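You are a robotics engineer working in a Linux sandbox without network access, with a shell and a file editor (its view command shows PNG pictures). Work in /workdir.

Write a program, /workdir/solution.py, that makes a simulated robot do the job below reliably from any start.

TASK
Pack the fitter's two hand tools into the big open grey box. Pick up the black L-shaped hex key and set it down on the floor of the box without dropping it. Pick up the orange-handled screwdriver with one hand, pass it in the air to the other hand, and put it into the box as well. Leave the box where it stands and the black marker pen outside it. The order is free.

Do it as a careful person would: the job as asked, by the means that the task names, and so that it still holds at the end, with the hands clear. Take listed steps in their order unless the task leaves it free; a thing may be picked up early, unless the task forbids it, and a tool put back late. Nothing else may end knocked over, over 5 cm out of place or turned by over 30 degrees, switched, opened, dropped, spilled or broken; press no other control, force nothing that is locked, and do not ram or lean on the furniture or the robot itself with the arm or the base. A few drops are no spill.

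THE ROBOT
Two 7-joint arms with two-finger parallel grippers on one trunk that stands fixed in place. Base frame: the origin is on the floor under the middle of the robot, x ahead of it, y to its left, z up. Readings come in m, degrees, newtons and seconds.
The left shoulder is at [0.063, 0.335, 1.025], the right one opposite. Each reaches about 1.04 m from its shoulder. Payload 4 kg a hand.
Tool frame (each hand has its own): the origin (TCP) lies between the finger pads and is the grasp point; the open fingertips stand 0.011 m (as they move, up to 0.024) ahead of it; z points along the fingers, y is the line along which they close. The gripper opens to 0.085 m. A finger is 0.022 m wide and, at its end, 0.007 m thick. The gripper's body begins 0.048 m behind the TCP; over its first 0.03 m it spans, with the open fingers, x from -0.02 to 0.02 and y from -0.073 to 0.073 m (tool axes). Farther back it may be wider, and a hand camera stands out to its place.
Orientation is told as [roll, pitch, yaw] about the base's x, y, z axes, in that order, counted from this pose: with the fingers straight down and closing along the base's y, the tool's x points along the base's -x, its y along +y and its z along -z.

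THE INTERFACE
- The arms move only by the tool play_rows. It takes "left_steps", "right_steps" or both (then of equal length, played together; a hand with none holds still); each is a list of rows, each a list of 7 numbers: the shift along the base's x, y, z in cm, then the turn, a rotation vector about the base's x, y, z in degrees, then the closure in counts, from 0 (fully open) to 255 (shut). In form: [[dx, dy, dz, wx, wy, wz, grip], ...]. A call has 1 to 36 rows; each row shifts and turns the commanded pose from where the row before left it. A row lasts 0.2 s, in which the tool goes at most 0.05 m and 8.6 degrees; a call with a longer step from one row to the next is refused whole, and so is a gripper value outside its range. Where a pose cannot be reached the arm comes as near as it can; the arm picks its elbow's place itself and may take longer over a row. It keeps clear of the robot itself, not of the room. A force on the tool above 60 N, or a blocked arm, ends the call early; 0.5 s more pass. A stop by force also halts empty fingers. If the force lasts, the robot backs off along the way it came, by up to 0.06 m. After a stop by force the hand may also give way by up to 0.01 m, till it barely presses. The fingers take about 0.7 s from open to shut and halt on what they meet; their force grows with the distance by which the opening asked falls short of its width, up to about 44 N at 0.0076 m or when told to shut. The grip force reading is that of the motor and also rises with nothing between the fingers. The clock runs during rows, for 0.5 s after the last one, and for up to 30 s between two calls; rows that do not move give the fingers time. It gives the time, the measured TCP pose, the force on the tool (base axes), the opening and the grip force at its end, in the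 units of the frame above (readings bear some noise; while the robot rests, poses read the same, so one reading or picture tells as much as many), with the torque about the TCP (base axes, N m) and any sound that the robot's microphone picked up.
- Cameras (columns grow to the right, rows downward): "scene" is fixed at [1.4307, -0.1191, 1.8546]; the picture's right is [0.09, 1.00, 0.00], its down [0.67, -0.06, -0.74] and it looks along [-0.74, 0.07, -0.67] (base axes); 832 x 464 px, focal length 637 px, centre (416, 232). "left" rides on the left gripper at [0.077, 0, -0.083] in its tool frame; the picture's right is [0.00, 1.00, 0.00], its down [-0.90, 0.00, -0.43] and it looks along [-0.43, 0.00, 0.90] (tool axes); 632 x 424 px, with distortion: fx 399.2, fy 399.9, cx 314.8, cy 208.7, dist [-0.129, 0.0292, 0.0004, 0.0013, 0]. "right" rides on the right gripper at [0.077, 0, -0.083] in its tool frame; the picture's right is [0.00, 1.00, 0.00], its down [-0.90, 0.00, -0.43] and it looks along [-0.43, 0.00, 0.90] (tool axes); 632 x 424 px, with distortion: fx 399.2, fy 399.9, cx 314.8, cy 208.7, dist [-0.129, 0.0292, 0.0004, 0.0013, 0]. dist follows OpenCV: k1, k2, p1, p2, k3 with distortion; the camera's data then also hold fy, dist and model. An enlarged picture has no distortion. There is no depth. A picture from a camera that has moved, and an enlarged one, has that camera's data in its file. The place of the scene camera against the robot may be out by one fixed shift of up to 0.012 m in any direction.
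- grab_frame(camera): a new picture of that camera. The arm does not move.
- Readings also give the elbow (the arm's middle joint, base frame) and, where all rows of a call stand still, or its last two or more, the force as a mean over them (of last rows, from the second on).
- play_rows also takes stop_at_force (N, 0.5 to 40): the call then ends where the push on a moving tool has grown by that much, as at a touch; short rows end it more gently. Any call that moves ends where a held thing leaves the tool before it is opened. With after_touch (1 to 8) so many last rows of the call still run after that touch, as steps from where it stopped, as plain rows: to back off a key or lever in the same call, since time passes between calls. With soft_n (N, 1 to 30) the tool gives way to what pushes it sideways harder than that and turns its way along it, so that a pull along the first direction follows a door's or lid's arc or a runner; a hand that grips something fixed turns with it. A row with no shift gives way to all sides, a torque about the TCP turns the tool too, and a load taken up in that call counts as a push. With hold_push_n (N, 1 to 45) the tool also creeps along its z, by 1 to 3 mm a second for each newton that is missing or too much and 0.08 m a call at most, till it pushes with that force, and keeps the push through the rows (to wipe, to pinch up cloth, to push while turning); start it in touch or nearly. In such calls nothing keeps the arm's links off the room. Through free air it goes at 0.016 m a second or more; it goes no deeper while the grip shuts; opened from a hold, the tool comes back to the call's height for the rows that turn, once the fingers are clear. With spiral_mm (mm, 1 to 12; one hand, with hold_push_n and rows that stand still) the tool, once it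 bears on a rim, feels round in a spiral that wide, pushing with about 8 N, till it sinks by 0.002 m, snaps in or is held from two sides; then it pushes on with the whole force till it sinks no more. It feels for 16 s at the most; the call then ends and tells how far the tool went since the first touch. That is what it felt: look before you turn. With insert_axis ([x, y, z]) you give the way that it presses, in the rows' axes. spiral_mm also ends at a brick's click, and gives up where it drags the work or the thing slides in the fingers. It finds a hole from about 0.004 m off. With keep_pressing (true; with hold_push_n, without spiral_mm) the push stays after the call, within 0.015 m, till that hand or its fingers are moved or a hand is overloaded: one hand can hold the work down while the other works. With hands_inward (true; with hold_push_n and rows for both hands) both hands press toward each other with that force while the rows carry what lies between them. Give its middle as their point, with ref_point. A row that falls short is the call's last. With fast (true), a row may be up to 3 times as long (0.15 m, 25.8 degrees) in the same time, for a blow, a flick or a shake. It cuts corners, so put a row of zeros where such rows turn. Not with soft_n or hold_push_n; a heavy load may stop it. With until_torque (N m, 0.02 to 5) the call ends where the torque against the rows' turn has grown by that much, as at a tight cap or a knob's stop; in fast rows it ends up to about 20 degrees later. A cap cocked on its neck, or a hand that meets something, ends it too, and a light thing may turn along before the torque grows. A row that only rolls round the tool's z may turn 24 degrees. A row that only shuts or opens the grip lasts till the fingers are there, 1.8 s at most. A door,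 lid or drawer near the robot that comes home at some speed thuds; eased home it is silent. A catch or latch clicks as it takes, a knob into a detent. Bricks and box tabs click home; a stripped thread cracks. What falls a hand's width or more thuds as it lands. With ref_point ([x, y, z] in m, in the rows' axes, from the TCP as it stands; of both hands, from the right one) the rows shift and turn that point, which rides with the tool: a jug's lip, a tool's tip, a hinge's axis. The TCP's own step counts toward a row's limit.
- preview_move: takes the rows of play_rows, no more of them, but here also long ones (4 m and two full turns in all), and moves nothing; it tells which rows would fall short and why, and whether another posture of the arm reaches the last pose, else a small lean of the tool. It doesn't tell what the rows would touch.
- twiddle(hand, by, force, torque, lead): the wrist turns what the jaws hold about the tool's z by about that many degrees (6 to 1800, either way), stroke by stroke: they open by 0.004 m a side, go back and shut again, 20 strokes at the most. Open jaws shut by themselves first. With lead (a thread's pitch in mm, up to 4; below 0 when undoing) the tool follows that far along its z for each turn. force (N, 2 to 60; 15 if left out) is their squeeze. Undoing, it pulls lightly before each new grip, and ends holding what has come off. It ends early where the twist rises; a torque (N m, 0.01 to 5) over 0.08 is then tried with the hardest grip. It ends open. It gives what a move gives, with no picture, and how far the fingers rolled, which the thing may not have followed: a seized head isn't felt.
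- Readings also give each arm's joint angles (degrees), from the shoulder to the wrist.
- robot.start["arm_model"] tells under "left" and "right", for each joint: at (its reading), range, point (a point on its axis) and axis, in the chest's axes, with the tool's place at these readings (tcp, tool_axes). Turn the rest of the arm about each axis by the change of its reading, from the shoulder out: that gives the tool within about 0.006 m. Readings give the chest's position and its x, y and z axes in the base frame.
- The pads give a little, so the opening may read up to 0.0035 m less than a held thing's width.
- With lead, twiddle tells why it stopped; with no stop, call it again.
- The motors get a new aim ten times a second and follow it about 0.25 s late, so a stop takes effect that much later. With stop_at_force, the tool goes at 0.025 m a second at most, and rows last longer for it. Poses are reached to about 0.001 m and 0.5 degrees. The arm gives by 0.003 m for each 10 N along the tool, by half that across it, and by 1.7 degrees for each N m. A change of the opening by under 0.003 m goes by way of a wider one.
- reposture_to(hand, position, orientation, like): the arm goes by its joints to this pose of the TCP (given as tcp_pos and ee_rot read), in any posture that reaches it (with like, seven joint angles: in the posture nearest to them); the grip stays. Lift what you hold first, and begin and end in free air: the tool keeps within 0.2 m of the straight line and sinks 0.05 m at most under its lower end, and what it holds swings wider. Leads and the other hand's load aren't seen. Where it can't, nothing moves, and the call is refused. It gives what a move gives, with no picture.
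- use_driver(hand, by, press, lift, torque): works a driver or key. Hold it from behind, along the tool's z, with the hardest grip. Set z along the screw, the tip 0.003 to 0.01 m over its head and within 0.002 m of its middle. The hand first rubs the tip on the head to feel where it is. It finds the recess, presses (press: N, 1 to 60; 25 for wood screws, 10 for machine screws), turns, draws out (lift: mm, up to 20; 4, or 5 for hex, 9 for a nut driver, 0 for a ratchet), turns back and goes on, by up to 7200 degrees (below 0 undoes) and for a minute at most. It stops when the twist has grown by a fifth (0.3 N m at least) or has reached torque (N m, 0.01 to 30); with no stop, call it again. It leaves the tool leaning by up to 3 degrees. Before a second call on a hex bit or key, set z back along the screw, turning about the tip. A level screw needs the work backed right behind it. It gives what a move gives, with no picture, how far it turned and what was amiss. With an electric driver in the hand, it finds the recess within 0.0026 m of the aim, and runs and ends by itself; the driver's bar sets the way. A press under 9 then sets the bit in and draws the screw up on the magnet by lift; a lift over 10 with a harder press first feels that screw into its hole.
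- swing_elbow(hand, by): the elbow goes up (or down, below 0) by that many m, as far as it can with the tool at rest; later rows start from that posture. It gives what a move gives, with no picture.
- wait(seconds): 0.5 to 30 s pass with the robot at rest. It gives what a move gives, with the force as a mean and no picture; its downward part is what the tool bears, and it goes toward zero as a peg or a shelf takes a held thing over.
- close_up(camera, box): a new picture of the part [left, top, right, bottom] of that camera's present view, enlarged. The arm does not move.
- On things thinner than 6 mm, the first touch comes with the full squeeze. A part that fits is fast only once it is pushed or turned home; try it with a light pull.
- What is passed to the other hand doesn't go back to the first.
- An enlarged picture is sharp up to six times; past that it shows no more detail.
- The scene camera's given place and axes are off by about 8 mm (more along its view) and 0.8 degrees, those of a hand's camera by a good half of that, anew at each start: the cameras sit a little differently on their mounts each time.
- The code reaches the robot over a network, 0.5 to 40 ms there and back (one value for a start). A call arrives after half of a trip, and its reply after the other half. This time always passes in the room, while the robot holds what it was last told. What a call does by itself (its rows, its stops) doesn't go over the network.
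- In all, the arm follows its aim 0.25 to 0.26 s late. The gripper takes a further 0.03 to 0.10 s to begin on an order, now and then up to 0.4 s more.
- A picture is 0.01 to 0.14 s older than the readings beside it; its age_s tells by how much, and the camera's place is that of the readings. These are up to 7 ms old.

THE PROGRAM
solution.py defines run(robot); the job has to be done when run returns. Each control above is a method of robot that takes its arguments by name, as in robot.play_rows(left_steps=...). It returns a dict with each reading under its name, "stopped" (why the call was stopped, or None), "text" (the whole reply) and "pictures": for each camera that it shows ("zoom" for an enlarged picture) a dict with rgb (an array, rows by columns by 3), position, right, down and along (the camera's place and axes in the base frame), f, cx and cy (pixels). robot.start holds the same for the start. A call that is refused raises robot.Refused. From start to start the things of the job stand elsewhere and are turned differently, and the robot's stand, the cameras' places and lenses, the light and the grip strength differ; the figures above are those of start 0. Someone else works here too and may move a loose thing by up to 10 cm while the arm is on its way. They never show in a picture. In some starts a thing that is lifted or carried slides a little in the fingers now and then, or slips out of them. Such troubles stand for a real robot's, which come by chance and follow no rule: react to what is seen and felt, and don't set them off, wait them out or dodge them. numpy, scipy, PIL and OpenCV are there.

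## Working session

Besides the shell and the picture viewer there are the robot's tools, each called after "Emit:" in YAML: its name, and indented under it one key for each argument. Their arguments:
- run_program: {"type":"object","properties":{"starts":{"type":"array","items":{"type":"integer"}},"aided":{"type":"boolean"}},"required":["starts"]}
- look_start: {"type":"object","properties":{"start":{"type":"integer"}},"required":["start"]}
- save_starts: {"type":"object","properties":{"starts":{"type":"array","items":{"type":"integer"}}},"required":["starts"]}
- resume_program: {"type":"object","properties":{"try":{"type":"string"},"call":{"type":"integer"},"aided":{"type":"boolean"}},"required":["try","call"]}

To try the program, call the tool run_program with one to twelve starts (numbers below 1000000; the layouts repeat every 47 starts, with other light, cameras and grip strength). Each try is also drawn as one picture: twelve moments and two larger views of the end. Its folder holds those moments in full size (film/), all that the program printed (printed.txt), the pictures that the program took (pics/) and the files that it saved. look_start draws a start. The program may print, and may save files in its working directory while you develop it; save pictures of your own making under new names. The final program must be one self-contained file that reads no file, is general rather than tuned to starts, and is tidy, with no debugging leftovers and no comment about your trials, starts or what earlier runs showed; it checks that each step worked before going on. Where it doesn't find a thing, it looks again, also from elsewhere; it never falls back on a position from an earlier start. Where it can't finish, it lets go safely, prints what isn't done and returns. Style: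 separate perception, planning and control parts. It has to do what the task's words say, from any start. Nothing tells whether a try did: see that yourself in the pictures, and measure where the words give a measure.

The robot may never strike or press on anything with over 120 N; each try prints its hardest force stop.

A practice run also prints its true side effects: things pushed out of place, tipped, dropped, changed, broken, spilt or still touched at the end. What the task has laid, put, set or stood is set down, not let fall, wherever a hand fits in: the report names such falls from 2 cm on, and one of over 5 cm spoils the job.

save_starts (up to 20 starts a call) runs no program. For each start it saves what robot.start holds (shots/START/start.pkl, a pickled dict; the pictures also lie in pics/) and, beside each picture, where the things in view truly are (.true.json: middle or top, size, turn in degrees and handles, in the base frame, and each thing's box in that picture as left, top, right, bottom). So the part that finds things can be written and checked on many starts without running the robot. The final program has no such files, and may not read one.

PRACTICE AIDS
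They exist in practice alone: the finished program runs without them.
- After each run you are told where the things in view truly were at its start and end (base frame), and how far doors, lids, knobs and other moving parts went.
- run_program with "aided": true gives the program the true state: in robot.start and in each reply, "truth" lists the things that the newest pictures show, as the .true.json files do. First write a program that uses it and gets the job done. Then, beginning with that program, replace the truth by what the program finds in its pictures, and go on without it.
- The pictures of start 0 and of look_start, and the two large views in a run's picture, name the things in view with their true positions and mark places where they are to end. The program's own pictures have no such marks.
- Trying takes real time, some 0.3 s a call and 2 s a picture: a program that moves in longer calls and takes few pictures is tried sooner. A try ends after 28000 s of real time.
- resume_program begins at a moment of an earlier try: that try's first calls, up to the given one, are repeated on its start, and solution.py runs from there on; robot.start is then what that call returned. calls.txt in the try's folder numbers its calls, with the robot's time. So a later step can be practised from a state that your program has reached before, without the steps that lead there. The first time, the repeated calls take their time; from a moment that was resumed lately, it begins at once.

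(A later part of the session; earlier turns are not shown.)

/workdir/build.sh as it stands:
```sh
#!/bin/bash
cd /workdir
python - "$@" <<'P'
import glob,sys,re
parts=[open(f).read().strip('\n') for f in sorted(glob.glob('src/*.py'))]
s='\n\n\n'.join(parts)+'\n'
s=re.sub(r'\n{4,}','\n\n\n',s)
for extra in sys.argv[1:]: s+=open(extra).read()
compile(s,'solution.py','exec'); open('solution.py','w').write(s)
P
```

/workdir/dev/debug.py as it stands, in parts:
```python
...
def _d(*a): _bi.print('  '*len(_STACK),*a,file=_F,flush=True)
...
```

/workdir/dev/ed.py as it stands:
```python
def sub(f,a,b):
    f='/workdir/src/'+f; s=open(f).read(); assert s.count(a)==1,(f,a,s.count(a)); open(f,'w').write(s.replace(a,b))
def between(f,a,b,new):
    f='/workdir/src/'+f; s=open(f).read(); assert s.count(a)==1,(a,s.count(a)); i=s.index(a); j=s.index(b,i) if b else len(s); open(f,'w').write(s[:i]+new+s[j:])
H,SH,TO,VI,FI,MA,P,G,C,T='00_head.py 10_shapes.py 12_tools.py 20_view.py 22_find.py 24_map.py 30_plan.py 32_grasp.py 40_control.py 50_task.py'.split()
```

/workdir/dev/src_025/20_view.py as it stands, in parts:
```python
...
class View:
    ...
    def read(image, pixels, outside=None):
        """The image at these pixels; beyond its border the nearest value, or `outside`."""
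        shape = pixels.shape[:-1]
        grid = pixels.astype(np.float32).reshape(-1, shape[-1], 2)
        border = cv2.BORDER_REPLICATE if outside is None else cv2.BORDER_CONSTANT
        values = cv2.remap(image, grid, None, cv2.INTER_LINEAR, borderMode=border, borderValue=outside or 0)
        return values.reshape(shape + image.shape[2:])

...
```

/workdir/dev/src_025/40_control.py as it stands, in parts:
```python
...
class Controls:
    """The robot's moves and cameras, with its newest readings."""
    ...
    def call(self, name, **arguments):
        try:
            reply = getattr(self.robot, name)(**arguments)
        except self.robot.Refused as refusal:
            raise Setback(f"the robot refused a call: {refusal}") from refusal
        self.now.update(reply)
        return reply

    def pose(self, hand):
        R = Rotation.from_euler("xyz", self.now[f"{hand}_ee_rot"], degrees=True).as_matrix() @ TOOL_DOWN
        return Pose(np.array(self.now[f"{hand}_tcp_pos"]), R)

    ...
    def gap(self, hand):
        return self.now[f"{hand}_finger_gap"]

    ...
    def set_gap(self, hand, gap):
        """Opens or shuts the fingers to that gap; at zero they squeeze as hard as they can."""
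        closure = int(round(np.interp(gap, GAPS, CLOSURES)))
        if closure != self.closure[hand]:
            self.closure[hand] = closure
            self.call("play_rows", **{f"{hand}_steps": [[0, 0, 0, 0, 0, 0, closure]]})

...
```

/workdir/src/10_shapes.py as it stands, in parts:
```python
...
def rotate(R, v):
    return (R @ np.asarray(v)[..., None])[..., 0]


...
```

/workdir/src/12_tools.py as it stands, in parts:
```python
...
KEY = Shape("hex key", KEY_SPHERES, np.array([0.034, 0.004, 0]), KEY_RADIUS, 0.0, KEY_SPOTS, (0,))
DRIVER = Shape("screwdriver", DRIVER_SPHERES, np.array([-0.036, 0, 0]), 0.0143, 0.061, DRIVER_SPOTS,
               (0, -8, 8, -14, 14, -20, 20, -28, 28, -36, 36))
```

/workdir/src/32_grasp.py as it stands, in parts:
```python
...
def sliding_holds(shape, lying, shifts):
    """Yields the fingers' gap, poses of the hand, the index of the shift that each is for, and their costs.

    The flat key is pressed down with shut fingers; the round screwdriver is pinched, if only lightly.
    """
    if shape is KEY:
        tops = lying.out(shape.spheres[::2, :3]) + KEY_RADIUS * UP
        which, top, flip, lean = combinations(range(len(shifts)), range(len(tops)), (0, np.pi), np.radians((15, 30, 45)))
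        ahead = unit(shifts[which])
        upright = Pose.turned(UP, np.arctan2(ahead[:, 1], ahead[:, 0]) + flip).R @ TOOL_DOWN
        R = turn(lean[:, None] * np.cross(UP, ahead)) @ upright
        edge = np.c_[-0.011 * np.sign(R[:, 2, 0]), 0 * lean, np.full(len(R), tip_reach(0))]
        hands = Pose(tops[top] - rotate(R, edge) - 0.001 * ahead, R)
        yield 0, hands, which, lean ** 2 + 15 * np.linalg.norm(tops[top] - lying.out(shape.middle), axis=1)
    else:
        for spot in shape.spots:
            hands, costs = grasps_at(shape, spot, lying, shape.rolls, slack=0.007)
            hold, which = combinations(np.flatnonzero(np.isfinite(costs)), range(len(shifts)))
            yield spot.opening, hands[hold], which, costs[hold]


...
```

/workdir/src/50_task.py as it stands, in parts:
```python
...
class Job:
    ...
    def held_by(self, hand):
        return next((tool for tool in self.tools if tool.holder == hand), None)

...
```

```bash
cd /workdir && python dev/sum.py '026_*' | cut -c1-700; awk '/> slide/{c++} c>=1' runs/026_start24/dbg.txt | head -22 | cut -c1-190; grep -A16 "> slide" runs/026_start28/dbg.txt | grep -v "cal \|grab" | cut -c1-170
```

```text
026_start24: [r0.34/l12/0.036]; pick K; still 0.69/0.6; box 0.97 0.1; put r c0.21 l12; slide S; search S; [r0.47/l14/-0.016]; pick S; still 0.88/0.2; held 0.84/2.1/-0.2; box 0.94 0.1; put l c0.50 l10; box 0.94 0.1
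026_start28: slide K; search K; slide K; search K; slide K; search K; [l0.73/l24/0.036]; pick K; still 0.70/1.0; box 0.69 0.9; put l c0.17 l24; [r0.00/l0/-0.016]; pick S; still 0.91/1.0; held 0.88/3.0/-0.4; box 0.68 2.7; put l c0.79 l0; box 0.67 2.9
026_start63: slide K; search K; slide K; search K; [r0.99/l24/0.036]; pick K; still 0.74/0.3; box 0.72 0.4; put r c0.22 l24; [r0.00/l0/-0.016]; pick S; still 0.91/2.4; held 0.88/6.2/1.6; box 0.72 0.3; put l c1.18 l10; box 0.73 0.2
026_start71: [r0.35/l12/0.036]; pick K; still 0.64/0.8; box 0.74 0.9; put r c0.22 l12; slide S; search S; [r0.47/l14/-0.016]; pick S; still 0.73/0.2; held 0.79/3.7/-1.2; box 0.73 0.8; put l c0.59 l10; box 0.73 0.8
 > slide screwdriver
   #39 t103.4 play r n1 f p[0.5984 0.1107 1.0365] gap 0.0198 F[0.1, 0.2, 0.1] q[ 43  50  18  33 -16  87  11] 
   #40 t107.5 play r n15 f p[ 0.6143 -0.0807  0.9213] gap 0.0198 F[0.4, -0.2, -0.3] q[ 28  36  19  86 -38  49  10] 
   #41 t108.8 play r n1 f p[ 0.6146 -0.0809  0.9215] gap 0.0854 F[-1.2, 0.1, 0.2] q[ 28  36  19  86 -38  49  10] 
   #42 grab_frame {'camera': 'right'}
   SEEN screwdriver [0.71] S([ 0.6551 -0.0391  0.8121] yaw -174.9 z1 sc 0.29) err mm [ 2.1  0.9 -2.9] true yaw -177.0 tilt 0
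   #43 t111.5 play r n1 f p[ 0.6146 -0.0809  0.9215] gap 0.018 F[-0.1, 1.0, 0.3] q[ 28  36  19  86 -38  49  10] 
   #44 t112.6 play r n3 f p[ 0.6173 -0.0832  0.9223] gap 0.018 F[-1.0, -0.3, 0.7] q[ 26  37  18  84 -38  51  12] 
   #45 t116.8 play r n7 f5 p[ 0.6327 -0.051   0.8383] gap 0.018 F[-0.3, 0.5, 0.1] q[ 26  46  14  84 -42  42  15] 
   #46 t119.8 play r n13 f3 p[ 0.6344 -0.0483  0.8293] gap 0.018 F[-0.4, -0.1, 0.7] q[ 26  47  13  83 -42  41  15] stopped in row 12 (right hand): TOUCH;
   #47 t120.7 play r n1 f p[ 0.6339 -0.0482  0.8288] gap 0.0059 F[-0.7, 0.5, 0.2] q[ 26  47  14  84 -42  40  15] 
   #48 t121.8 play r n3 f p[ 0.6354 -0.0476  0.8311] gap 0.0059 F[0.4, 0.2, -1.0] q[ 26  47  14  84 -42  41  15] 
   #49 t126.5 play r n21 f12 p[ 0.5478 -0.0785  0.8309] gap 0.0059 F[-0.2, 0.4, -1.2] q[ 24  38   8 104 -46  30  23] 
   #50 t127.4 play r n1 f p[ 0.5492 -0.0782  0.8312] gap 0.018 F[-0.6, 0.2, -0.3] q[ 24  38   8 103 -46  30  23] 
   #51 t130.2 play r n11 f p[ 0.5313 -0.1135  0.9224] gap 0.018 F[0.0, 0.3, 1.3] q[ 24  26  14 103 -36  42  16] 
 > search screwdriver
   #52 t131.8 play r n4 f p[ 0.5389 -0.095   0.983 ] gap 0.018 F[-0.2, 0.0, -0.7] q[ 34  23  20  93 -25  52   2] 
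   #53 t133.4 play r n5 f p[ 0.5697 -0.0633  1.1121] gap 0.018 F[-0.5, 1.2, -0.3] q[ 55  22  31  75   1  63 -28] 
   #54 t134.7 play r n1 f p[ 0.5697 -0.0634  1.1119] gap 0.0854 F[-1.0, -0.2, 0.2] q[ 55  22  31  75   1  63 -28] 
   #55 grab_frame {'camera': 'right'}
   SEEN screwdriver [0.86] S([ 0.5692 -0.0633  0.8121] yaw -174.9 z1 sc 0.43) err mm [ 2.2  0.7 -2.9] true yaw -176.0 tilt 22
   SEEN screwdriver [0.86] S([ 0.5692 -0.0633  0.8121] yaw -174.9 z1 sc 0.43) err mm [ 2.2  0.7 -2.9] true yaw -176.0 tilt 22
 > slide hex key
   #19 t61.4 play r n12 f p[ 0.4202 -0.503   1.1204] gap 0.0854 F[-0.1, 0.2, 0.1] q[ 5 13 40 81 -8 89 35] 
   #20 t68.7 play l n32 f p[ 0.6922 -0.1019  0.9188] gap 0.0853 F[0.0, -0.6, -0.4] q[ 46  54  10  52  14  52 132] 
   SEEN hex key [0.99] S([ 0.732  -0.1596  0.8025] yaw 78.9 z-1 sc 0.56) err mm [0.8 1.3 0.5] true yaw -102.0 tilt 0
   #22 t71.6 play l n1 f p[ 0.6922 -0.1016  0.9193] gap 0.0001 F[0.7, -0.1, 0.6] q[ 46  54  10  52  14  52 132] 
   #23 t72.8 play l n3 f p[ 0.6916 -0.102   0.9179] gap 0.0001 F[0.0, -0.2, -0.5] q[ 46  54  11  51  14  53 131] 
   #24 t76.9 play l n7 f5 p[ 0.7376 -0.1008  0.8384] gap 0.0001 F[1.0, -0.5, -0.6] q[ 43  65  10  44  14  50 131] 
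   #25 t79.9 play l n12 f3 p[ 0.741  -0.1015  0.831 ] gap 0.0001 F[0.0, 0.3, 0.5] q[ 42  66   9  42  14  50 132] stopped in row 12 (left hand): TOUCH; 
   #26 t81.4 play l n5 f p[ 0.7411 -0.1016  0.831 ] gap 0.0001 F[-0.1, 0.6, 2.3] q[ 42  66   9  42  14  50 132] 
   #27 t82.9 play l n5 f p[ 0.7398 -0.1013  0.8309] gap 0.0001 F[-0.1, 0.0, 3.1] q[ 42  66   9  43  14  50 132] 
   #28 t84.5 play l n5 f p[ 0.7408 -0.1017  0.831 ] gap 0.0001 F[0.4, -0.3, 3.4] q[ 42  66   9  42  14  50 132] 
   #29 t86.0 play l n5 f p[ 0.7406 -0.1017  0.831 ] gap 0.0001 F[0.6, -0.6, 3.5] q[ 42  66   9  43  14  50 132] 
   #30 t87.5 play l n5 f p[ 0.7406 -0.1017  0.831 ] gap 0.0001 F[-0.6, -1.3, 6.9] q[ 42  66   9  43  14  50 132] 
   #31 t90.6 play l n13 f12 p[ 0.6908 -0.1011  0.8264] gap 0.0001 F[0.7, -0.7, 0.3] q[ 46  60  11  57  16  43 127] 
   #32 t93.4 play l n11 f p[ 0.6404 -0.1017  0.9179] gap 0.0001 F[0.7, -1.0, -0.8] q[ 50  49  11  63  18  48 125] 
--
 > slide hex key
   #36 t113.6 play r n17 f p[ 0.4204 -0.5014  1.1211] gap 0.0854 F[0.6, 0.1, -0.1] q[ 2 12 36 81 -7 89 33] 
   #37 t117.0 play l n13 f p[0.667  0.2408 1.0711] gap 0.0001 F[1.1, 0.8, -0.2] q[48 35 47 71  2 62 -4] 
   #38 t118.3 swin l n0 f p[0.6667 0.2409 1.0716] gap 0.0001 F[0.3, -0.4, -0.3] q[ 42  32  35  71  12  62 -10] 
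   #39 t122.0 play l n15 f p[ 0.6676 -0.1078  0.8988] gap 0.0001 F[-1.0, -0.5, -0.6] q[ 67  54  38  74   8  26 -57] 
   #40 t124.1 swin l n0 f p[ 0.668  -0.1076  0.8993] gap 0.0001 F[0.2, -0.3, 1.1] q[ 56  51  16  74  41  32 -80] 
   #41 t125.4 play l n1 f p[ 0.668  -0.1076  0.8995] gap 0.0853 F[0.9, 0.2, -0.1] q[ 56  51  16  74  41  32 -80] 
   SEEN hex key [0.97] S([ 0.733  -0.1614  0.8025] yaw 77.6 z-1 sc 0.54) err mm [-0.2  0.9  0.5] true yaw -103.0 tilt 0
   #43 t128.3 play l n1 f p[ 0.668  -0.1076  0.8995] gap 0.0 F[-0.4, -0.2, 1.1] q[ 56  51  16  74  41  32 -80] 
   #44 t129.4 play l n3 f p[ 0.6664 -0.1025  0.9007] gap 0.0 F[0.3, 0.1, 0.4] q[ 57  50  16  75  41  32 -81] 
   #45 t133.8 play l n7 f5 p[ 0.7318 -0.1027  0.8347] gap 0.0 F[-0.3, -0.4, -0.4] q[ 50  61  14  64  42  30 -79] 
   #46 t136.6 play l n11 f3 p[ 0.7376 -0.1032  0.8288] gap 0.0 F[-1.6, 0.5, 2.1] q[ 49  62  14  62  42  30 -79] 
   #47 t138.1 play l n5 f p[ 0.7379 -0.1031  0.8288] gap 0.0 F[-1.8, -0.4, 4.0] q[ 49  62  14  63  42  29 -79] 
   #48 t139.6 play l n5 f p[ 0.7377 -0.1031  0.8285] gap 0.0 F[-0.5, -0.1, 5.4] q[ 49  62  14  63  42  29 -79] 
   #49 t141.1 play l n5 f p[ 0.7378 -0.1031  0.8285] gap 0.0 F[-1.9, 0.5, 5.3] q[ 50  62  14  63  42  29 -79] 
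--
 > slide hex key
   #57 t169.7 play r n13 f p[ 0.6847 -0.1591  1.0114] gap 0.0854 F[0.0, 0.2, 0.6] q[33 34 17 72 11 54 49] 
   #58 t172.9 play r n13 f p[ 0.6853 -0.1475  0.9188] gap 0.0854 F[-0.5, 0.1, 0.5] q[ 26  39   1  82  32  42 113] 
   SEEN hex key [0.97] S([ 0.7373 -0.1631  0.8025] yaw 77.9 z-1 sc 0.54) err mm [0.8 0.4 0.5] true yaw -103.0 tilt 0
   #60 t175.0 play r n1 f p[ 0.6855 -0.1475  0.9193] gap 0.0 F[-1.5, -0.1, 0.7] q[ 26  39   1  82  32  42 113] 
   #61 t176.2 play r n3 f p[ 0.6882 -0.1463  0.9185] gap 0.0 F[0.1, 0.7, 1.2] q[ 26  40   0  81  32  42 115] 
   #62 t180.4 play r n7 f5 p[ 0.7315 -0.1609  0.8386] gap 0.0 F[-0.4, -0.2, 0.1] q[ 23  49   1  78  34  34 113] 
   #63 t183.2 play r n12 f3 p[ 0.7357 -0.1635  0.8311] gap 0.0 F[-1.0, 1.0, 0.5] q[ 23  50   2  78  34  33 112] stopped in row 11 (right hand): TOUCH;
   #64 t184.7 play r n5 f p[ 0.7351 -0.1624  0.831 ] gap 0.0 F[1.5, -0.9, 2.6] q[ 23  50   2  78  34  33 112] 
   #65 t186.2 play r n5 f p[ 0.7348 -0.1624  0.831 ] gap 0.0 F[1.6, -0.5, 4.2] q[ 23  50   2  78  35  33 112] 
   #66 t187.7 play r n5 f p[ 0.7348 -0.1623  0.831 ] gap 0.0 F[-0.1, 0.2, 5.3] q[ 23  50   2  78  35  33 112] 
   #67 t189.2 play r n5 f p[ 0.7347 -0.1624  0.831 ] gap 0.0 F[-0.4, -1.1, 6.0] q[ 23  50   2  78  35  33 112] 
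   #68 t190.8 play r n5 f p[ 0.7347 -0.1624  0.8309] gap 0.0 F[-0.3, -1.9, 7.2] q[ 23  50   2  78  35  33 112] 
   #69 t195.5 play r n21 f12 p[ 0.6513 -0.1322  0.8311] gap 0.0 F[1.7, -1.6, 6.3] q[34 44  8 93 39 27 99] 
   #70 t198.2 play r n11 f p[ 0.6019 -0.1161  0.9131] gap 0.0 F[0.3, -0.9, 0.9] q[ 35  33   3  95  36  39 103] 
 > search hex key
```

```bash
cd /workdir && cat > /tmp/e1.py <<'E'
exec(open('/workdir/dev/ed.py').read())
sub(G,"rotate(R, edge) - 0.001 * ahead, R)","rotate(R, edge) - 0.004 * ahead, R)")
E
python /tmp/e1.py && cat > dev/drop.py <<'E'

# development only: lets each tool fall once, somewhere on its way
_play=Controls.play; _DROP={}; _JOB=[]
_ji=Job.__init__
def _init(self,robot):
    _ji(self,robot); _JOB.append(self)
    rng=np.random.default_rng(int(abs(robot.start['left_tcp_pos'][0]*1e4+robot.start['right_tcp_pos'][1]*1e4))+int(robot.start['pictures']['scene']['rgb'][::50,::50].sum()))
    _DROP[KEY]=rng.uniform(0,.75); _DROP[DRIVER]=rng.uniform(0,1.0); _d('DROP AT',list(_DROP.values()))
Job.__init__=_init
def _p(self,hand,poses,**o):
    tool=_JOB[0].held_by(hand) if _JOB else None
    if tool and tool.shape in _DROP:
        gone=np.cumsum(np.linalg.norm(np.diff(np.r_[[self.pose(hand).p],poses.p],axis=0),axis=1))
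        k=np.searchsorted(gone,_DROP[tool.shape])
        if k<len(gone):
            del _DROP[tool.shape]
            _play(self,hand,poses[:k+1],**o)
            _d('PRINT DROPPED %s at %s'%(tool.shape.name,self.pose(hand).p.round(2)))
            self.set_gap(hand,self.gap(hand)+0.03); self.call('wait',seconds=1); self.set_gap(hand,0)
            return 'the held thing left the tool'
        _DROP[tool.shape]-=gone[-1]
    return _play(self,hand,poses,**o)
Controls.play=_p
E
./build.sh dev/debug.py dev/drop.py && echo ok
```

```text
ok
```

Emit:
run_program:
  starts: [1,3,5,6,9,13,20,22]
  aided: true

```text
start 1: the program ran to its end; ended at 310 s after 124 calls; force stops 0; side effects: none; picture: runs/027_start1/film.png
truly, at the start (base frame, m): hex key middle [0.669, -0.284, 0.802], turned 16.0 degrees; grey tote middle [0.712, 0.133, 0.89], turned -85.0 degrees; cross screwdriver middle [0.498, -0.318, 0.815], turned -102.0 degrees
truly, at the end (base frame, m): hex key middle [0.724, 0.134, 0.806], turned 60.0 degrees; grey tote middle [0.712, 0.133, 0.89], turned -85.0 degrees; cross screwdriver middle [0.644, 0.143, 0.812], turned -103.0 degrees
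truly, parts that move: amber charger hood turns from 0 (shut) to 80 (open) degrees: -0 at the start, -0 to -0 on the way, -0 at the end; red charger probe slides from 0 (shut) to 13 (open) mm: 0 at the start, 0 to 0 on the way, 0 at the end; orange charge button slides from 0 (shut) to 3 (open) mm: -0 at the start, -0 to -0 on the way, -0 at the end; black charge dial turns from 0 (shut) to 90 (open) degrees: 0 at the start, 0 to 0 on the way, 0 at the end; tester contact pin slides from 0 (shut) to 4 (open) mm: -0 at the start, -0 to -0 on the way, -0 at the end; red tester probe slides from 0 (shut) to 13 (open) mm: 0 at the start, 0 to 0 on the way, 0 at the end; charger contact pin slides from 0 (shut) to 4 (open) mm: -0 at the start, -0 to -0 on the way, -0 at the end; green test button slides from 0 (shut) to 3 (open) mm: -0 at the start, -0 to -0 on the way, -0 at the end
Setback: the hex key slipped out of the right hand.
Setback: the right hand met something on its way to the screwdriver.
Setback: the screwdriver slipped out of the left hand.
The hex key is packed.
The screwdriver is packed.

start 3: the program ran to its end; ended at 328 s after 135 calls; force stops 0; side effects: none; picture: runs/027_start3/film.png
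truly, at the start (base frame, m): hex key middle [0.546, -0.19, 0.802], turned 69.0 degrees; grey tote middle [0.734, 0.148, 0.89], turned 174.0 degrees; cross screwdriver middle [0.633, -0.351, 0.815], turned 153.0 degrees
truly, at the end (base frame, m): hex key middle [0.648, 0.188, 0.806], turned 15.0 degrees; grey tote middle [0.734, 0.148, 0.89], turned 174.0 degrees; cross screwdriver middle [0.71, 0.153, 0.812], turned 32.0 degrees
truly, parts that move: amber charger hood turns from 0 (shut) to 80 (open) degrees: -0 at the start, -0 to -0 on the way, -0 at the end; red charger probe slides from 0 (shut) to 13 (open) mm: 0 at the start, 0 to 0 on the way, 0 at the end; orange charge button slides from 0 (shut) to 3 (open) mm: -0 at the start, -0 to -0 on the way, -0 at the end; black charge dial turns from 0 (shut) to 90 (open) degrees: 0 at the start, 0 to 0 on the way, 0 at the end; tester contact pin slides from 0 (shut) to 4 (open) mm: -0 at the start, -0 to -0 on the way, -0 at the end; red tester probe slides from 0 (shut) to 13 (open) mm: 0 at the start, 0 to 0 on the way, 0 at the end; charger contact pin slides from 0 (shut) to 4 (open) mm: -0 at the start, -0 to -0 on the way, -0 at the end; green test button slides from 0 (shut) to 3 (open) mm: -0 at the start, -0 to -0 on the way, -0 at the end
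Setback: the hex key isn't between the fingers.
Setback: the hex key slipped out of the right hand.
Setback: the screwdriver slipped out of the right hand.
The hex key is packed.
The screwdriver is packed.

start 5: the program ran to its end; ended at 319 s after 131 calls; force stops 0; side effects: none; picture: runs/027_start5/film.png
truly, at the start (base frame, m): hex key middle [0.635, -0.203, 0.802], turned -27.0 degrees; grey tote middle [0.8, 0.27, 0.89], turned 0.0 degrees; cross screwdriver middle [0.602, -0.002, 0.815], turned 72.0 degrees
truly, at the end (base frame, m): hex key middle [0.734, 0.288, 0.806], turned -28.0 degrees; grey tote middle [0.8, 0.27, 0.89], turned 0.0 degrees; cross screwdriver middle [0.76, 0.209, 0.817], turned -12.0 degrees
truly, parts that move: amber charger hood turns from 0 (shut) to 80 (open) degrees: -0 at the start, -0 to -0 on the way, -0 at the end; orange charge button slides from 0 (shut) to 3 (open) mm: -0 at the start, -0 to -0 on the way, -0 at the end; red charger probe slides from 0 (shut) to 13 (open) mm: 0 at the start, 0 to 0 on the way, 0 at the end; black charge dial turns from 0 (shut) to 90 (open) degrees: 0 at the start, 0 to 0 on the way, 0 at the end; tester contact pin slides from 0 (shut) to 4 (open) mm: -0 at the start, -0 to -0 on the way, -0 at the end; red tester probe slides from 0 (shut) to 13 (open) mm: 0 at the start, 0 to 0 on the way, 0 at the end; green test button slides from 0 (shut) to 3 (open) mm: -0 at the start, -0 to -0 on the way, -0 at the end; charger contact pin slides from 0 (shut) to 4 (open) mm: -0 at the start, -0 to -0 on the way, -0 at the end
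Setback: the hex key isn't between the fingers.
Setback: the hex key slipped out of the left hand.
Setback: the screwdriver slipped out of the right hand.
The hex key is packed.
The screwdriver is packed.

start 6: the program ran to its end; ended at 280 s after 115 calls; force stops 0; side effects: none; picture: runs/027_start6/film.png
truly, at the start (base frame, m): hex key middle [0.636, -0.289, 0.802], turned 123.0 degrees; grey tote middle [0.687, 0.174, 0.89], turned -73.0 degrees; cross screwdriver middle [0.516, -0.236, 0.815], turned -94.0 degrees
truly, at the end (base frame, m): hex key middle [0.691, 0.162, 0.806], turned -120.0 degrees; grey tote middle [0.687, 0.174, 0.89], turned -73.0 degrees; cross screwdriver middle [0.674, 0.242, 0.817], turned 48.0 degrees
truly, parts that move: amber charger hood turns from 0 (shut) to 80 (open) degrees: -0 at the start, -0 to -0 on the way, -0 at the end; red charger probe slides from 0 (shut) to 13 (open) mm: 0 at the start, 0 to 0 on the way, 0 at the end; orange charge button slides from 0 (shut) to 3 (open) mm: -0 at the start, -0 to -0 on the way, -0 at the end; black charge dial turns from 0 (shut) to 90 (open) degrees: 0 at the start, 0 to 0 on the way, 0 at the end; tester contact pin slides from 0 (shut) to 4 (open) mm: -0 at the start, -0 to -0 on the way, -0 at the end; red tester probe slides from 0 (shut) to 13 (open) mm: 0 at the start, 0 to 0 on the way, 0 at the end; green test button slides from 0 (shut) to 3 (open) mm: -0 at the start, -0 to -0 on the way, -0 at the end; charger contact pin slides from 0 (shut) to 4 (open) mm: -0 at the start, -0 to -0 on the way, -0 at the end
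Setback: the hex key slipped out of the right hand.
Setback: the screwdriver slipped out of the left hand.
The hex key is packed.
The screwdriver is packed.

start 9: the program ran to its end; ended at 406 s after 159 calls; force stops 0; side effects: none; picture: runs/027_start9/film.png
truly, at the start (base frame, m): hex key middle [0.665, -0.319, 0.802], turned 123.0 degrees; grey tote middle [0.768, 0.113, 0.89], turned -152.0 degrees; cross screwdriver middle [0.563, -0.333, 0.815], turned 97.0 degrees
truly, at the end (base frame, m): hex key middle [0.805, 0.114, 0.806], turned -165.0 degrees; grey tote middle [0.768, 0.113, 0.89], turned -152.0 degrees; cross screwdriver middle [0.704, 0.075, 0.812], turned 74.0 degrees
truly, parts that move: amber charger hood turns from 0 (shut) to 80 (open) degrees: -0 at the start, -0 to -0 on the way, -0 at the end; red charger probe slides from 0 (shut) to 13 (open) mm: 0 at the start, 0 to 0 on the way, 0 at the end; orange charge button slides from 0 (shut) to 3 (open) mm: -0 at the start, -0 to -0 on the way, -0 at the end; black charge dial turns from 0 (shut) to 90 (open) degrees: 0 at the start, 0 to 0 on the way, 0 at the end; tester contact pin slides from 0 (shut) to 4 (open) mm: -0 at the start, -0 to -0 on the way, -0 at the end; red tester probe slides from 0 (shut) to 13 (open) mm: 0 at the start, 0 to 0 on the way, 0 at the end; charger contact pin slides from 0 (shut) to 4 (open) mm: -0 at the start, -0 to -0 on the way, -0 at the end; green test button slides from 0 (shut) to 3 (open) mm: -0 at the start, -0 to -0 on the way, -0 at the end
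Setback: the hex key slipped out of the right hand.
Setback: the screwdriver slipped out of the left hand.
The hex key is packed.
The screwdriver is packed.

start 13: the program ran to its end; ended at 303 s after 124 calls; force stops 0; side effects: none; picture: runs/027_start13/film.png
truly, at the start (base frame, m): hex key middle [0.668, -0.115, 0.802], turned -60.0 degrees; grey tote middle [0.848, 0.178, 0.89], turned -3.0 degrees; cross screwdriver middle [0.576, -0.423, 0.815], turned 79.0 degrees
truly, at the end (base frame, m): hex key middle [0.84, 0.188, 0.806], turned -105.0 degrees; grey tote middle [0.848, 0.178, 0.89], turned -3.0 degrees; cross screwdriver middle [0.784, 0.169, 0.812], turned -122.0 degrees; red tester probe middle [0.772, -0.52, 0.856], slid to 0.0 (shut 0.0, open 0.013); tester contact pin middle [0.772, -0.412, 0.854], slid to -0.0 (shut 0.0, open 0.004)
truly, parts that move: red tester probe slides from 0 (shut) to 13 (open) mm: 0 at the start, 0 to 0 on the way, 0 at the end; amber charger hood turns from 0 (shut) to 80 (open) degrees: -0 at the start, -0 to -0 on the way, -0 at the end; red charger probe slides from 0 (shut) to 13 (open) mm: 0 at the start, 0 to 0 on the way, 0 at the end; orange charge button slides from 0 (shut) to 3 (open) mm: -0 at the start, -0 to -0 on the way, -0 at the end; black charge dial turns from 0 (shut) to 90 (open) degrees: 0 at the start, 0 to 0 on the way, 0 at the end; tester contact pin slides from 0 (shut) to 4 (open) mm: -0 at the start, -0 to -0 on the way, -0 at the end; green test button slides from 0 (shut) to 3 (open) mm: -0 at the start, -0 to -0 on the way, -0 at the end; charger contact pin slides from 0 (shut) to 4 (open) mm: -0 at the start, -0 to -0 on the way, -0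 at the end
Setback: the hex key slipped out of the left hand.
Setback: the screwdriver slipped out of the left hand.
The hex key is packed.
The screwdriver is packed.

start 20: the program ran to its end; ended at 329 s after 131 calls; force stops 0; side effects: none; picture: runs/027_start20/film.png
truly, at the start (base frame, m): hex key middle [0.534, -0.01, 0.802], turned -149.0 degrees; grey tote middle [0.648, 0.251, 0.89], turned -175.0 degrees; cross screwdriver middle [0.616, -0.219, 0.815], turned 55.0 degrees
truly, at the end (base frame, m): hex key middle [0.636, 0.253, 0.806], turned 31.0 degrees; grey tote middle [0.648, 0.251, 0.89], turned -175.0 degrees; cross screwdriver middle [0.695, 0.209, 0.817], turned -147.0 degrees; red tester probe middle [0.722, -0.47, 0.856], slid to 0.0 (shut 0.0, open 0.013); tester contact pin middle [0.722, -0.362, 0.854], slid to -0.0 (shut 0.0, open 0.004); new cell middle [0.719, -0.683, 0.838], turned -111.0 degrees
truly, parts that move: red tester probe slides from 0 (shut) to 13 (open) mm: 0 at the start, 0 to 0 on the way, 0 at the end; amber charger hood turns from 0 (shut) to 80 (open) degrees: -0 at the start, -0 to -0 on the way, -0 at the end; red charger probe slides from 0 (shut) to 13 (open) mm: 0 at the start, 0 to 0 on the way, 0 at the end; orange charge button slides from 0 (shut) to 3 (open) mm: -0 at the start, -0 to -0 on the way, -0 at the end; black charge dial turns from 0 (shut) to 90 (open) degrees: 0 at the start, 0 to 0 on the way, 0 at the end; tester contact pin slides from 0 (shut) to 4 (open) mm: -0 at the start, -0 to -0 on the way, -0 at the end; green test button slides from 0 (shut) to 3 (open) mm: -0 at the start, -0 to -0 on the way, -0 at the end; charger contact pin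 slides from 0 (shut) to 4 (open) mm: -0 at the start, -0 to -0 on the way, -0 at the end
Setback: the hex key isn't between the fingers.
Setback: the hex key slipped out of the left hand.
Setback: the screwdriver slipped out of the left hand.
The hex key is packed.
The screwdriver is packed.

start 22: the program ran to its end; ended at 271 s after 113 calls; force stops 0; side effects: none; picture: runs/027_start22/film.png
truly, at the start (base frame, m): hex key middle [0.671, -0.232, 0.802], turned -8.0 degrees; grey tote middle [0.718, 0.175, 0.89], turned 80.0 degrees; cross screwdriver middle [0.539, -0.176, 0.815], turned 86.0 degrees
truly, at the end (base frame, m): hex key middle [0.7, 0.155, 0.806], turned 30.0 degrees; grey tote middle [0.718, 0.175, 0.89], turned 80.0 degrees; cross screwdriver middle [0.734, 0.246, 0.816], turned 26.0 degrees
truly, parts that move: amber charger hood turns from 0 (shut) to 80 (open) degrees: -0 at the start, -0 to -0 on the way, -0 at the end; red charger probe slides from 0 (shut) to 13 (open) mm: 0 at the start, 0 to 0 on the way, 0 at the end; orange charge button slides from 0 (shut) to 3 (open) mm: -0 at the start, -0 to -0 on the way, -0 at the end; tester contact pin slides from 0 (shut) to 4 (open) mm: -0 at the start, -0 to -0 on the way, -0 at the end; red tester probe slides from 0 (shut) to 13 (open) mm: 0 at the start, 0 to 0 on the way, 0 at the end; black charge dial turns from 0 (shut) to 90 (open) degrees: 0 at the start, 0 to 0 on the way, 0 at the end; green test button slides from 0 (shut) to 3 (open) mm: -0 at the start, -0 to -0 on the way, -0 at the end; charger contact pin slides from 0 (shut) to 4 (open) mm: -0 at the start, -0 to -0 on the way, -0 at the end
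Setback: the hex key slipped out of the right hand.
Setback: the screwdriver slipped out of the right hand.
The hex key is packed.
The screwdriver is packed.
```

```bash
cd /workdir && ls && cat build.sh && wc -l src/*.py && python dev/sum.py '027_*' | head -150
```

```text
build.sh
dev
pics
runs
shots
solution.py
src
start0
#!/bin/bash
cd /workdir
python - "$@" <<'P'
import glob,sys,re
parts=[open(f).read().strip('\n') for f in sorted(glob.glob('src/*.py'))]
s='\n\n\n'.join(parts)+'\n'
s=re.sub(r'\n{4,}','\n\n\n',s)
for extra in sys.argv[1:]: s+=open(extra).read()
compile(s,'solution.py','exec'); open('solution.py','w').write(s)
P
   16 src/00_head.py
  181 src/10_shapes.py
   43 src/12_tools.py
  168 src/20_view.py
  378 src/22_find.py
   62 src/24_map.py
  304 src/30_plan.py
  267 src/32_grasp.py
  120 src/40_control.py
  467 src/50_task.py
 2006 total
027_start1: [r0.72/l12/0.036]; pick K; still 0.86/0.4; !DROPPED hex key at [ 0.68 -0.3   0.83]; !hex key slipped out of the right hand.; search K; [r1.24/l24/0.036]; pick K; still 0.73/1.1; box 0.90 0.2; put r c0.68 l24; [r0.00/l0/-0.016]; pick S; !right hand met something on its way to the screwdriver.; [r0.00/l0/-0.016]; pick S; still 0.91/0.8; held 0.93/4.0/0.5; !DROPPED screwdriver at [ 0.59 -0.27  1.06]; !!f p[ 0.5868 -0.267   1.066 ] gap 0.0594 F[0.4, 0.4, 0.9] q[ 39  53  11  37 -49  69 -26]  heard: thud; !screwdriver slipped out of the left hand.; search S; [l0.96/l8/-0.069]; pick S; still 0.87/0.5; box 0.94 0.1; put l c0.57 l3; box 0.88 0.1
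027_start13: [l0.68/l12/0.036]; pick K; still 0.81/0.7; !DROPPED hex key at [0.72 0.21 1.08]; !! f p[0.722  0.2127 1.0801] gap 0.0359 F[-0.2, -0.1, 0.4] q[ 11  49  22  26 -26  97  43]  heard: thud; !hex key slipped out of the left hand.; search K; [l2.08/l24/0.021]; pick K; still 0.72/1.9; box 0.88 0.1; put l c0.24 l24; [r0.00/l0/-0.016]; pick S; still 0.87/0.2; held 0.75/3.5/-0.5; !DROPPED screwdriver at [0.71 0.11 1.07]; !screwdriver slipped out of the left hand.; search S; [l2.77/l12/-0.016]; pick S; still 0.89/0.7; box 0.92 0.3; put l c1.96 l13; box 0.92 0.3
027_start20: [l0.04/l0/0.036]; pick K; still 0.15/11.9; !hex key isn't between the fingers.; [l0.01/l0/0.036]; pick K; still 0.84/0.9; !DROPPED hex key at [0.64 0.2  1.08]; !!1 f p[0.642  0.1969 1.0819] gap 0.0361 F[0.3, 0.2, -0.1] q[ 18  43  17  36 -12 101  -7]  heard: thud; !hex key slipped out of the left hand.; search K; [l0.01/l0/0.036]; pick K; still 0.65/0.7; box 0.75 0.3; put l c0.03 l0; [r0.20/l0/-0.069]; pick S; still 0.92/1.3; held 0.90/2.7/0.6; !DROPPED screwdriver at [0.6  0.23 1.08]; !! f p[0.5965 0.2288 1.078 ] gap 0.0532 F[-0.6, -0.4, 0.0] q[ 16  31  16  59 -12  88 -29]  heard: thud; !screwdriver slipped out of the left hand.; search S; [l1.10/l12/-0.069]; pick S; still 0.89/0.2; box 0.75 0.3; put l c0.67 l9; box 0.72 0.4
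027_start22: [r0.77/l24/0.036]; pick K; still 0.67/0.6; !DROPPED hex key at [ 0.67 -0.25  0.84]; !hex key slipped out of the right hand.; search K; [r1.36/l24/0.036]; pick K; still 0.76/0.6; box 0.72 0.5; put r c0.22 l24; [r0.00/l0/-0.016]; pick S; still 0.91/1.8; !DROPPED screwdriver at [ 0.6  -0.3   0.95]; !![ 0.5969 -0.3022  0.9545] gap 0.0576 F[-0.2, -0.2, -0.2] q[-20  43  -1  78 -42  78  36]  heard: thud; !screwdriver slipped out of the right hand.; search S; [r0.01/l0/-0.016]; pick S; still 0.87/0.9; held 0.76/2.2/-0.0; box 0.70 5.5; put l c0.57 l0; box 0.69 5.6
027_start3: [l0.29/l12/0.036]; pick K; still 0.10/7.5; !hex key isn't between the fingers.; [r0.81/l24/0.036]; pick K; still 0.60/1.6; !DROPPED hex key at [0.67 0.09 1.08]; !!lay r n1 f p[0.6725 0.093  1.0816] gap 0.0361 F[0.4, -0.1, 0.6] q[32 52 -7 24  4 84  0]  heard: thud; !hex key slipped out of the right hand.; search K; [l0.12/l0/0.036]; pick K; still 0.75/1.1; box 0.95 0.2; put l c0.15 l0; [r0.13/l12/-0.016]; pick S; still 0.91/1.6; !DROPPED screwdriver at [ 0.6  -0.26  0.96]; !! p[ 0.5971 -0.2565  0.9603] gap 0.0573 F[0.3, -0.3, 0.0] q[-22  40 -11  84 -42  68  18]  heard: thud; !screwdriver slipped out of the right hand.; search S; [r0.01/l0/-0.016]; pick S; still 0.91/0.3; held 0.86/3.2/-0.8; box 0.95 0.2; put l c0.90 l0; box 0.93 0.2
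027_start5: [l0.70/l24/0.036]; pick K; still 0.23/3.2; !hex key isn't between the fingers.; [l0.75/l24/0.036]; pick K; still 0.77/1.1; !DROPPED hex key at [0.79 0.18 1.08]; !!1 f p[0.7869 0.1771 1.0768] gap 0.0363 F[0.2, 0.1, -0.1] q[ 20  49  19  32  -9  78 -14]  heard: thud; !hex key slipped out of the left hand.; search K; [l0.36/l12/0.036]; pick K; still 0.74/1.2; box 0.66 0.3; put l c0.23 l12; [r0.00/l0/-0.016]; pick S; still 0.90/0.6; !DROPPED screwdriver at [ 0.63 -0.13  0.94]; !screwdriver slipped out of the right hand.; search S; [r0.00/l0/-0.016]; pick S; still 0.90/0.6; held 0.76/3.0/-1.2; box 0.71 0.4; put l c1.41 l0; box 0.72 0.5
027_start6: [r0.74/l24/0.036]; pick K; still 0.63/0.6; !DROPPED hex key at [ 0.64 -0.27  0.87]; !hex key slipped out of the right hand.; search K; [r0.94/l24/0.036]; pick K; still 0.62/1.4; box 0.63 0.9; put r c0.22 l24; [r0.00/l0/-0.016]; pick S; still 0.89/0.6; held 0.78/4.1/-0.9; !DROPPED screwdriver at [ 0.67 -0.06  1.05]; !!p[ 0.6706 -0.0583  1.0477] gap 0.0596 F[-0.3, 0.0, -0.6] q[ 22  50  -4  34 -19  80 136]  heard: thud; !screwdriver slipped out of the left hand.; search S; [l0.36/l0/-0.016]; pick S; still 0.91/0.5; box 0.75 0.5; put l c0.36 l3; box 0.75 0.4
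027_start9: [r1.67/l12/0.021]; pick K; still 0.54/1.0; !DROPPED hex key at [ 0.66 -0.16  1.04]; !hex key slipped out of the right hand.; search K; slide K; search K; [r1.80/l34/0.036]; pick K; still 0.77/1.4; box 0.83 0.9; put r c0.62 l34; search K; [r0.00/l0/-0.016]; pick S; still 0.90/3.8; held 0.89/5.8/1.0; !DROPPED screwdriver at [ 0.63 -0.12  1.06]; !!627  -0.1194  1.0594] gap 0.0597 F[0.4, -1.1, 0.0] q[ 33  51   6  28 -22  86 -38]  heard: thud, thud; !screwdriver slipped out of the left hand.; search S; [r16.46/l14/-0.069]; pick S; still 0.89/0.9; held 0.87/5.8/0.3; box 0.82 0.8; put l c1.00 l10; box 0.81 0.6
```

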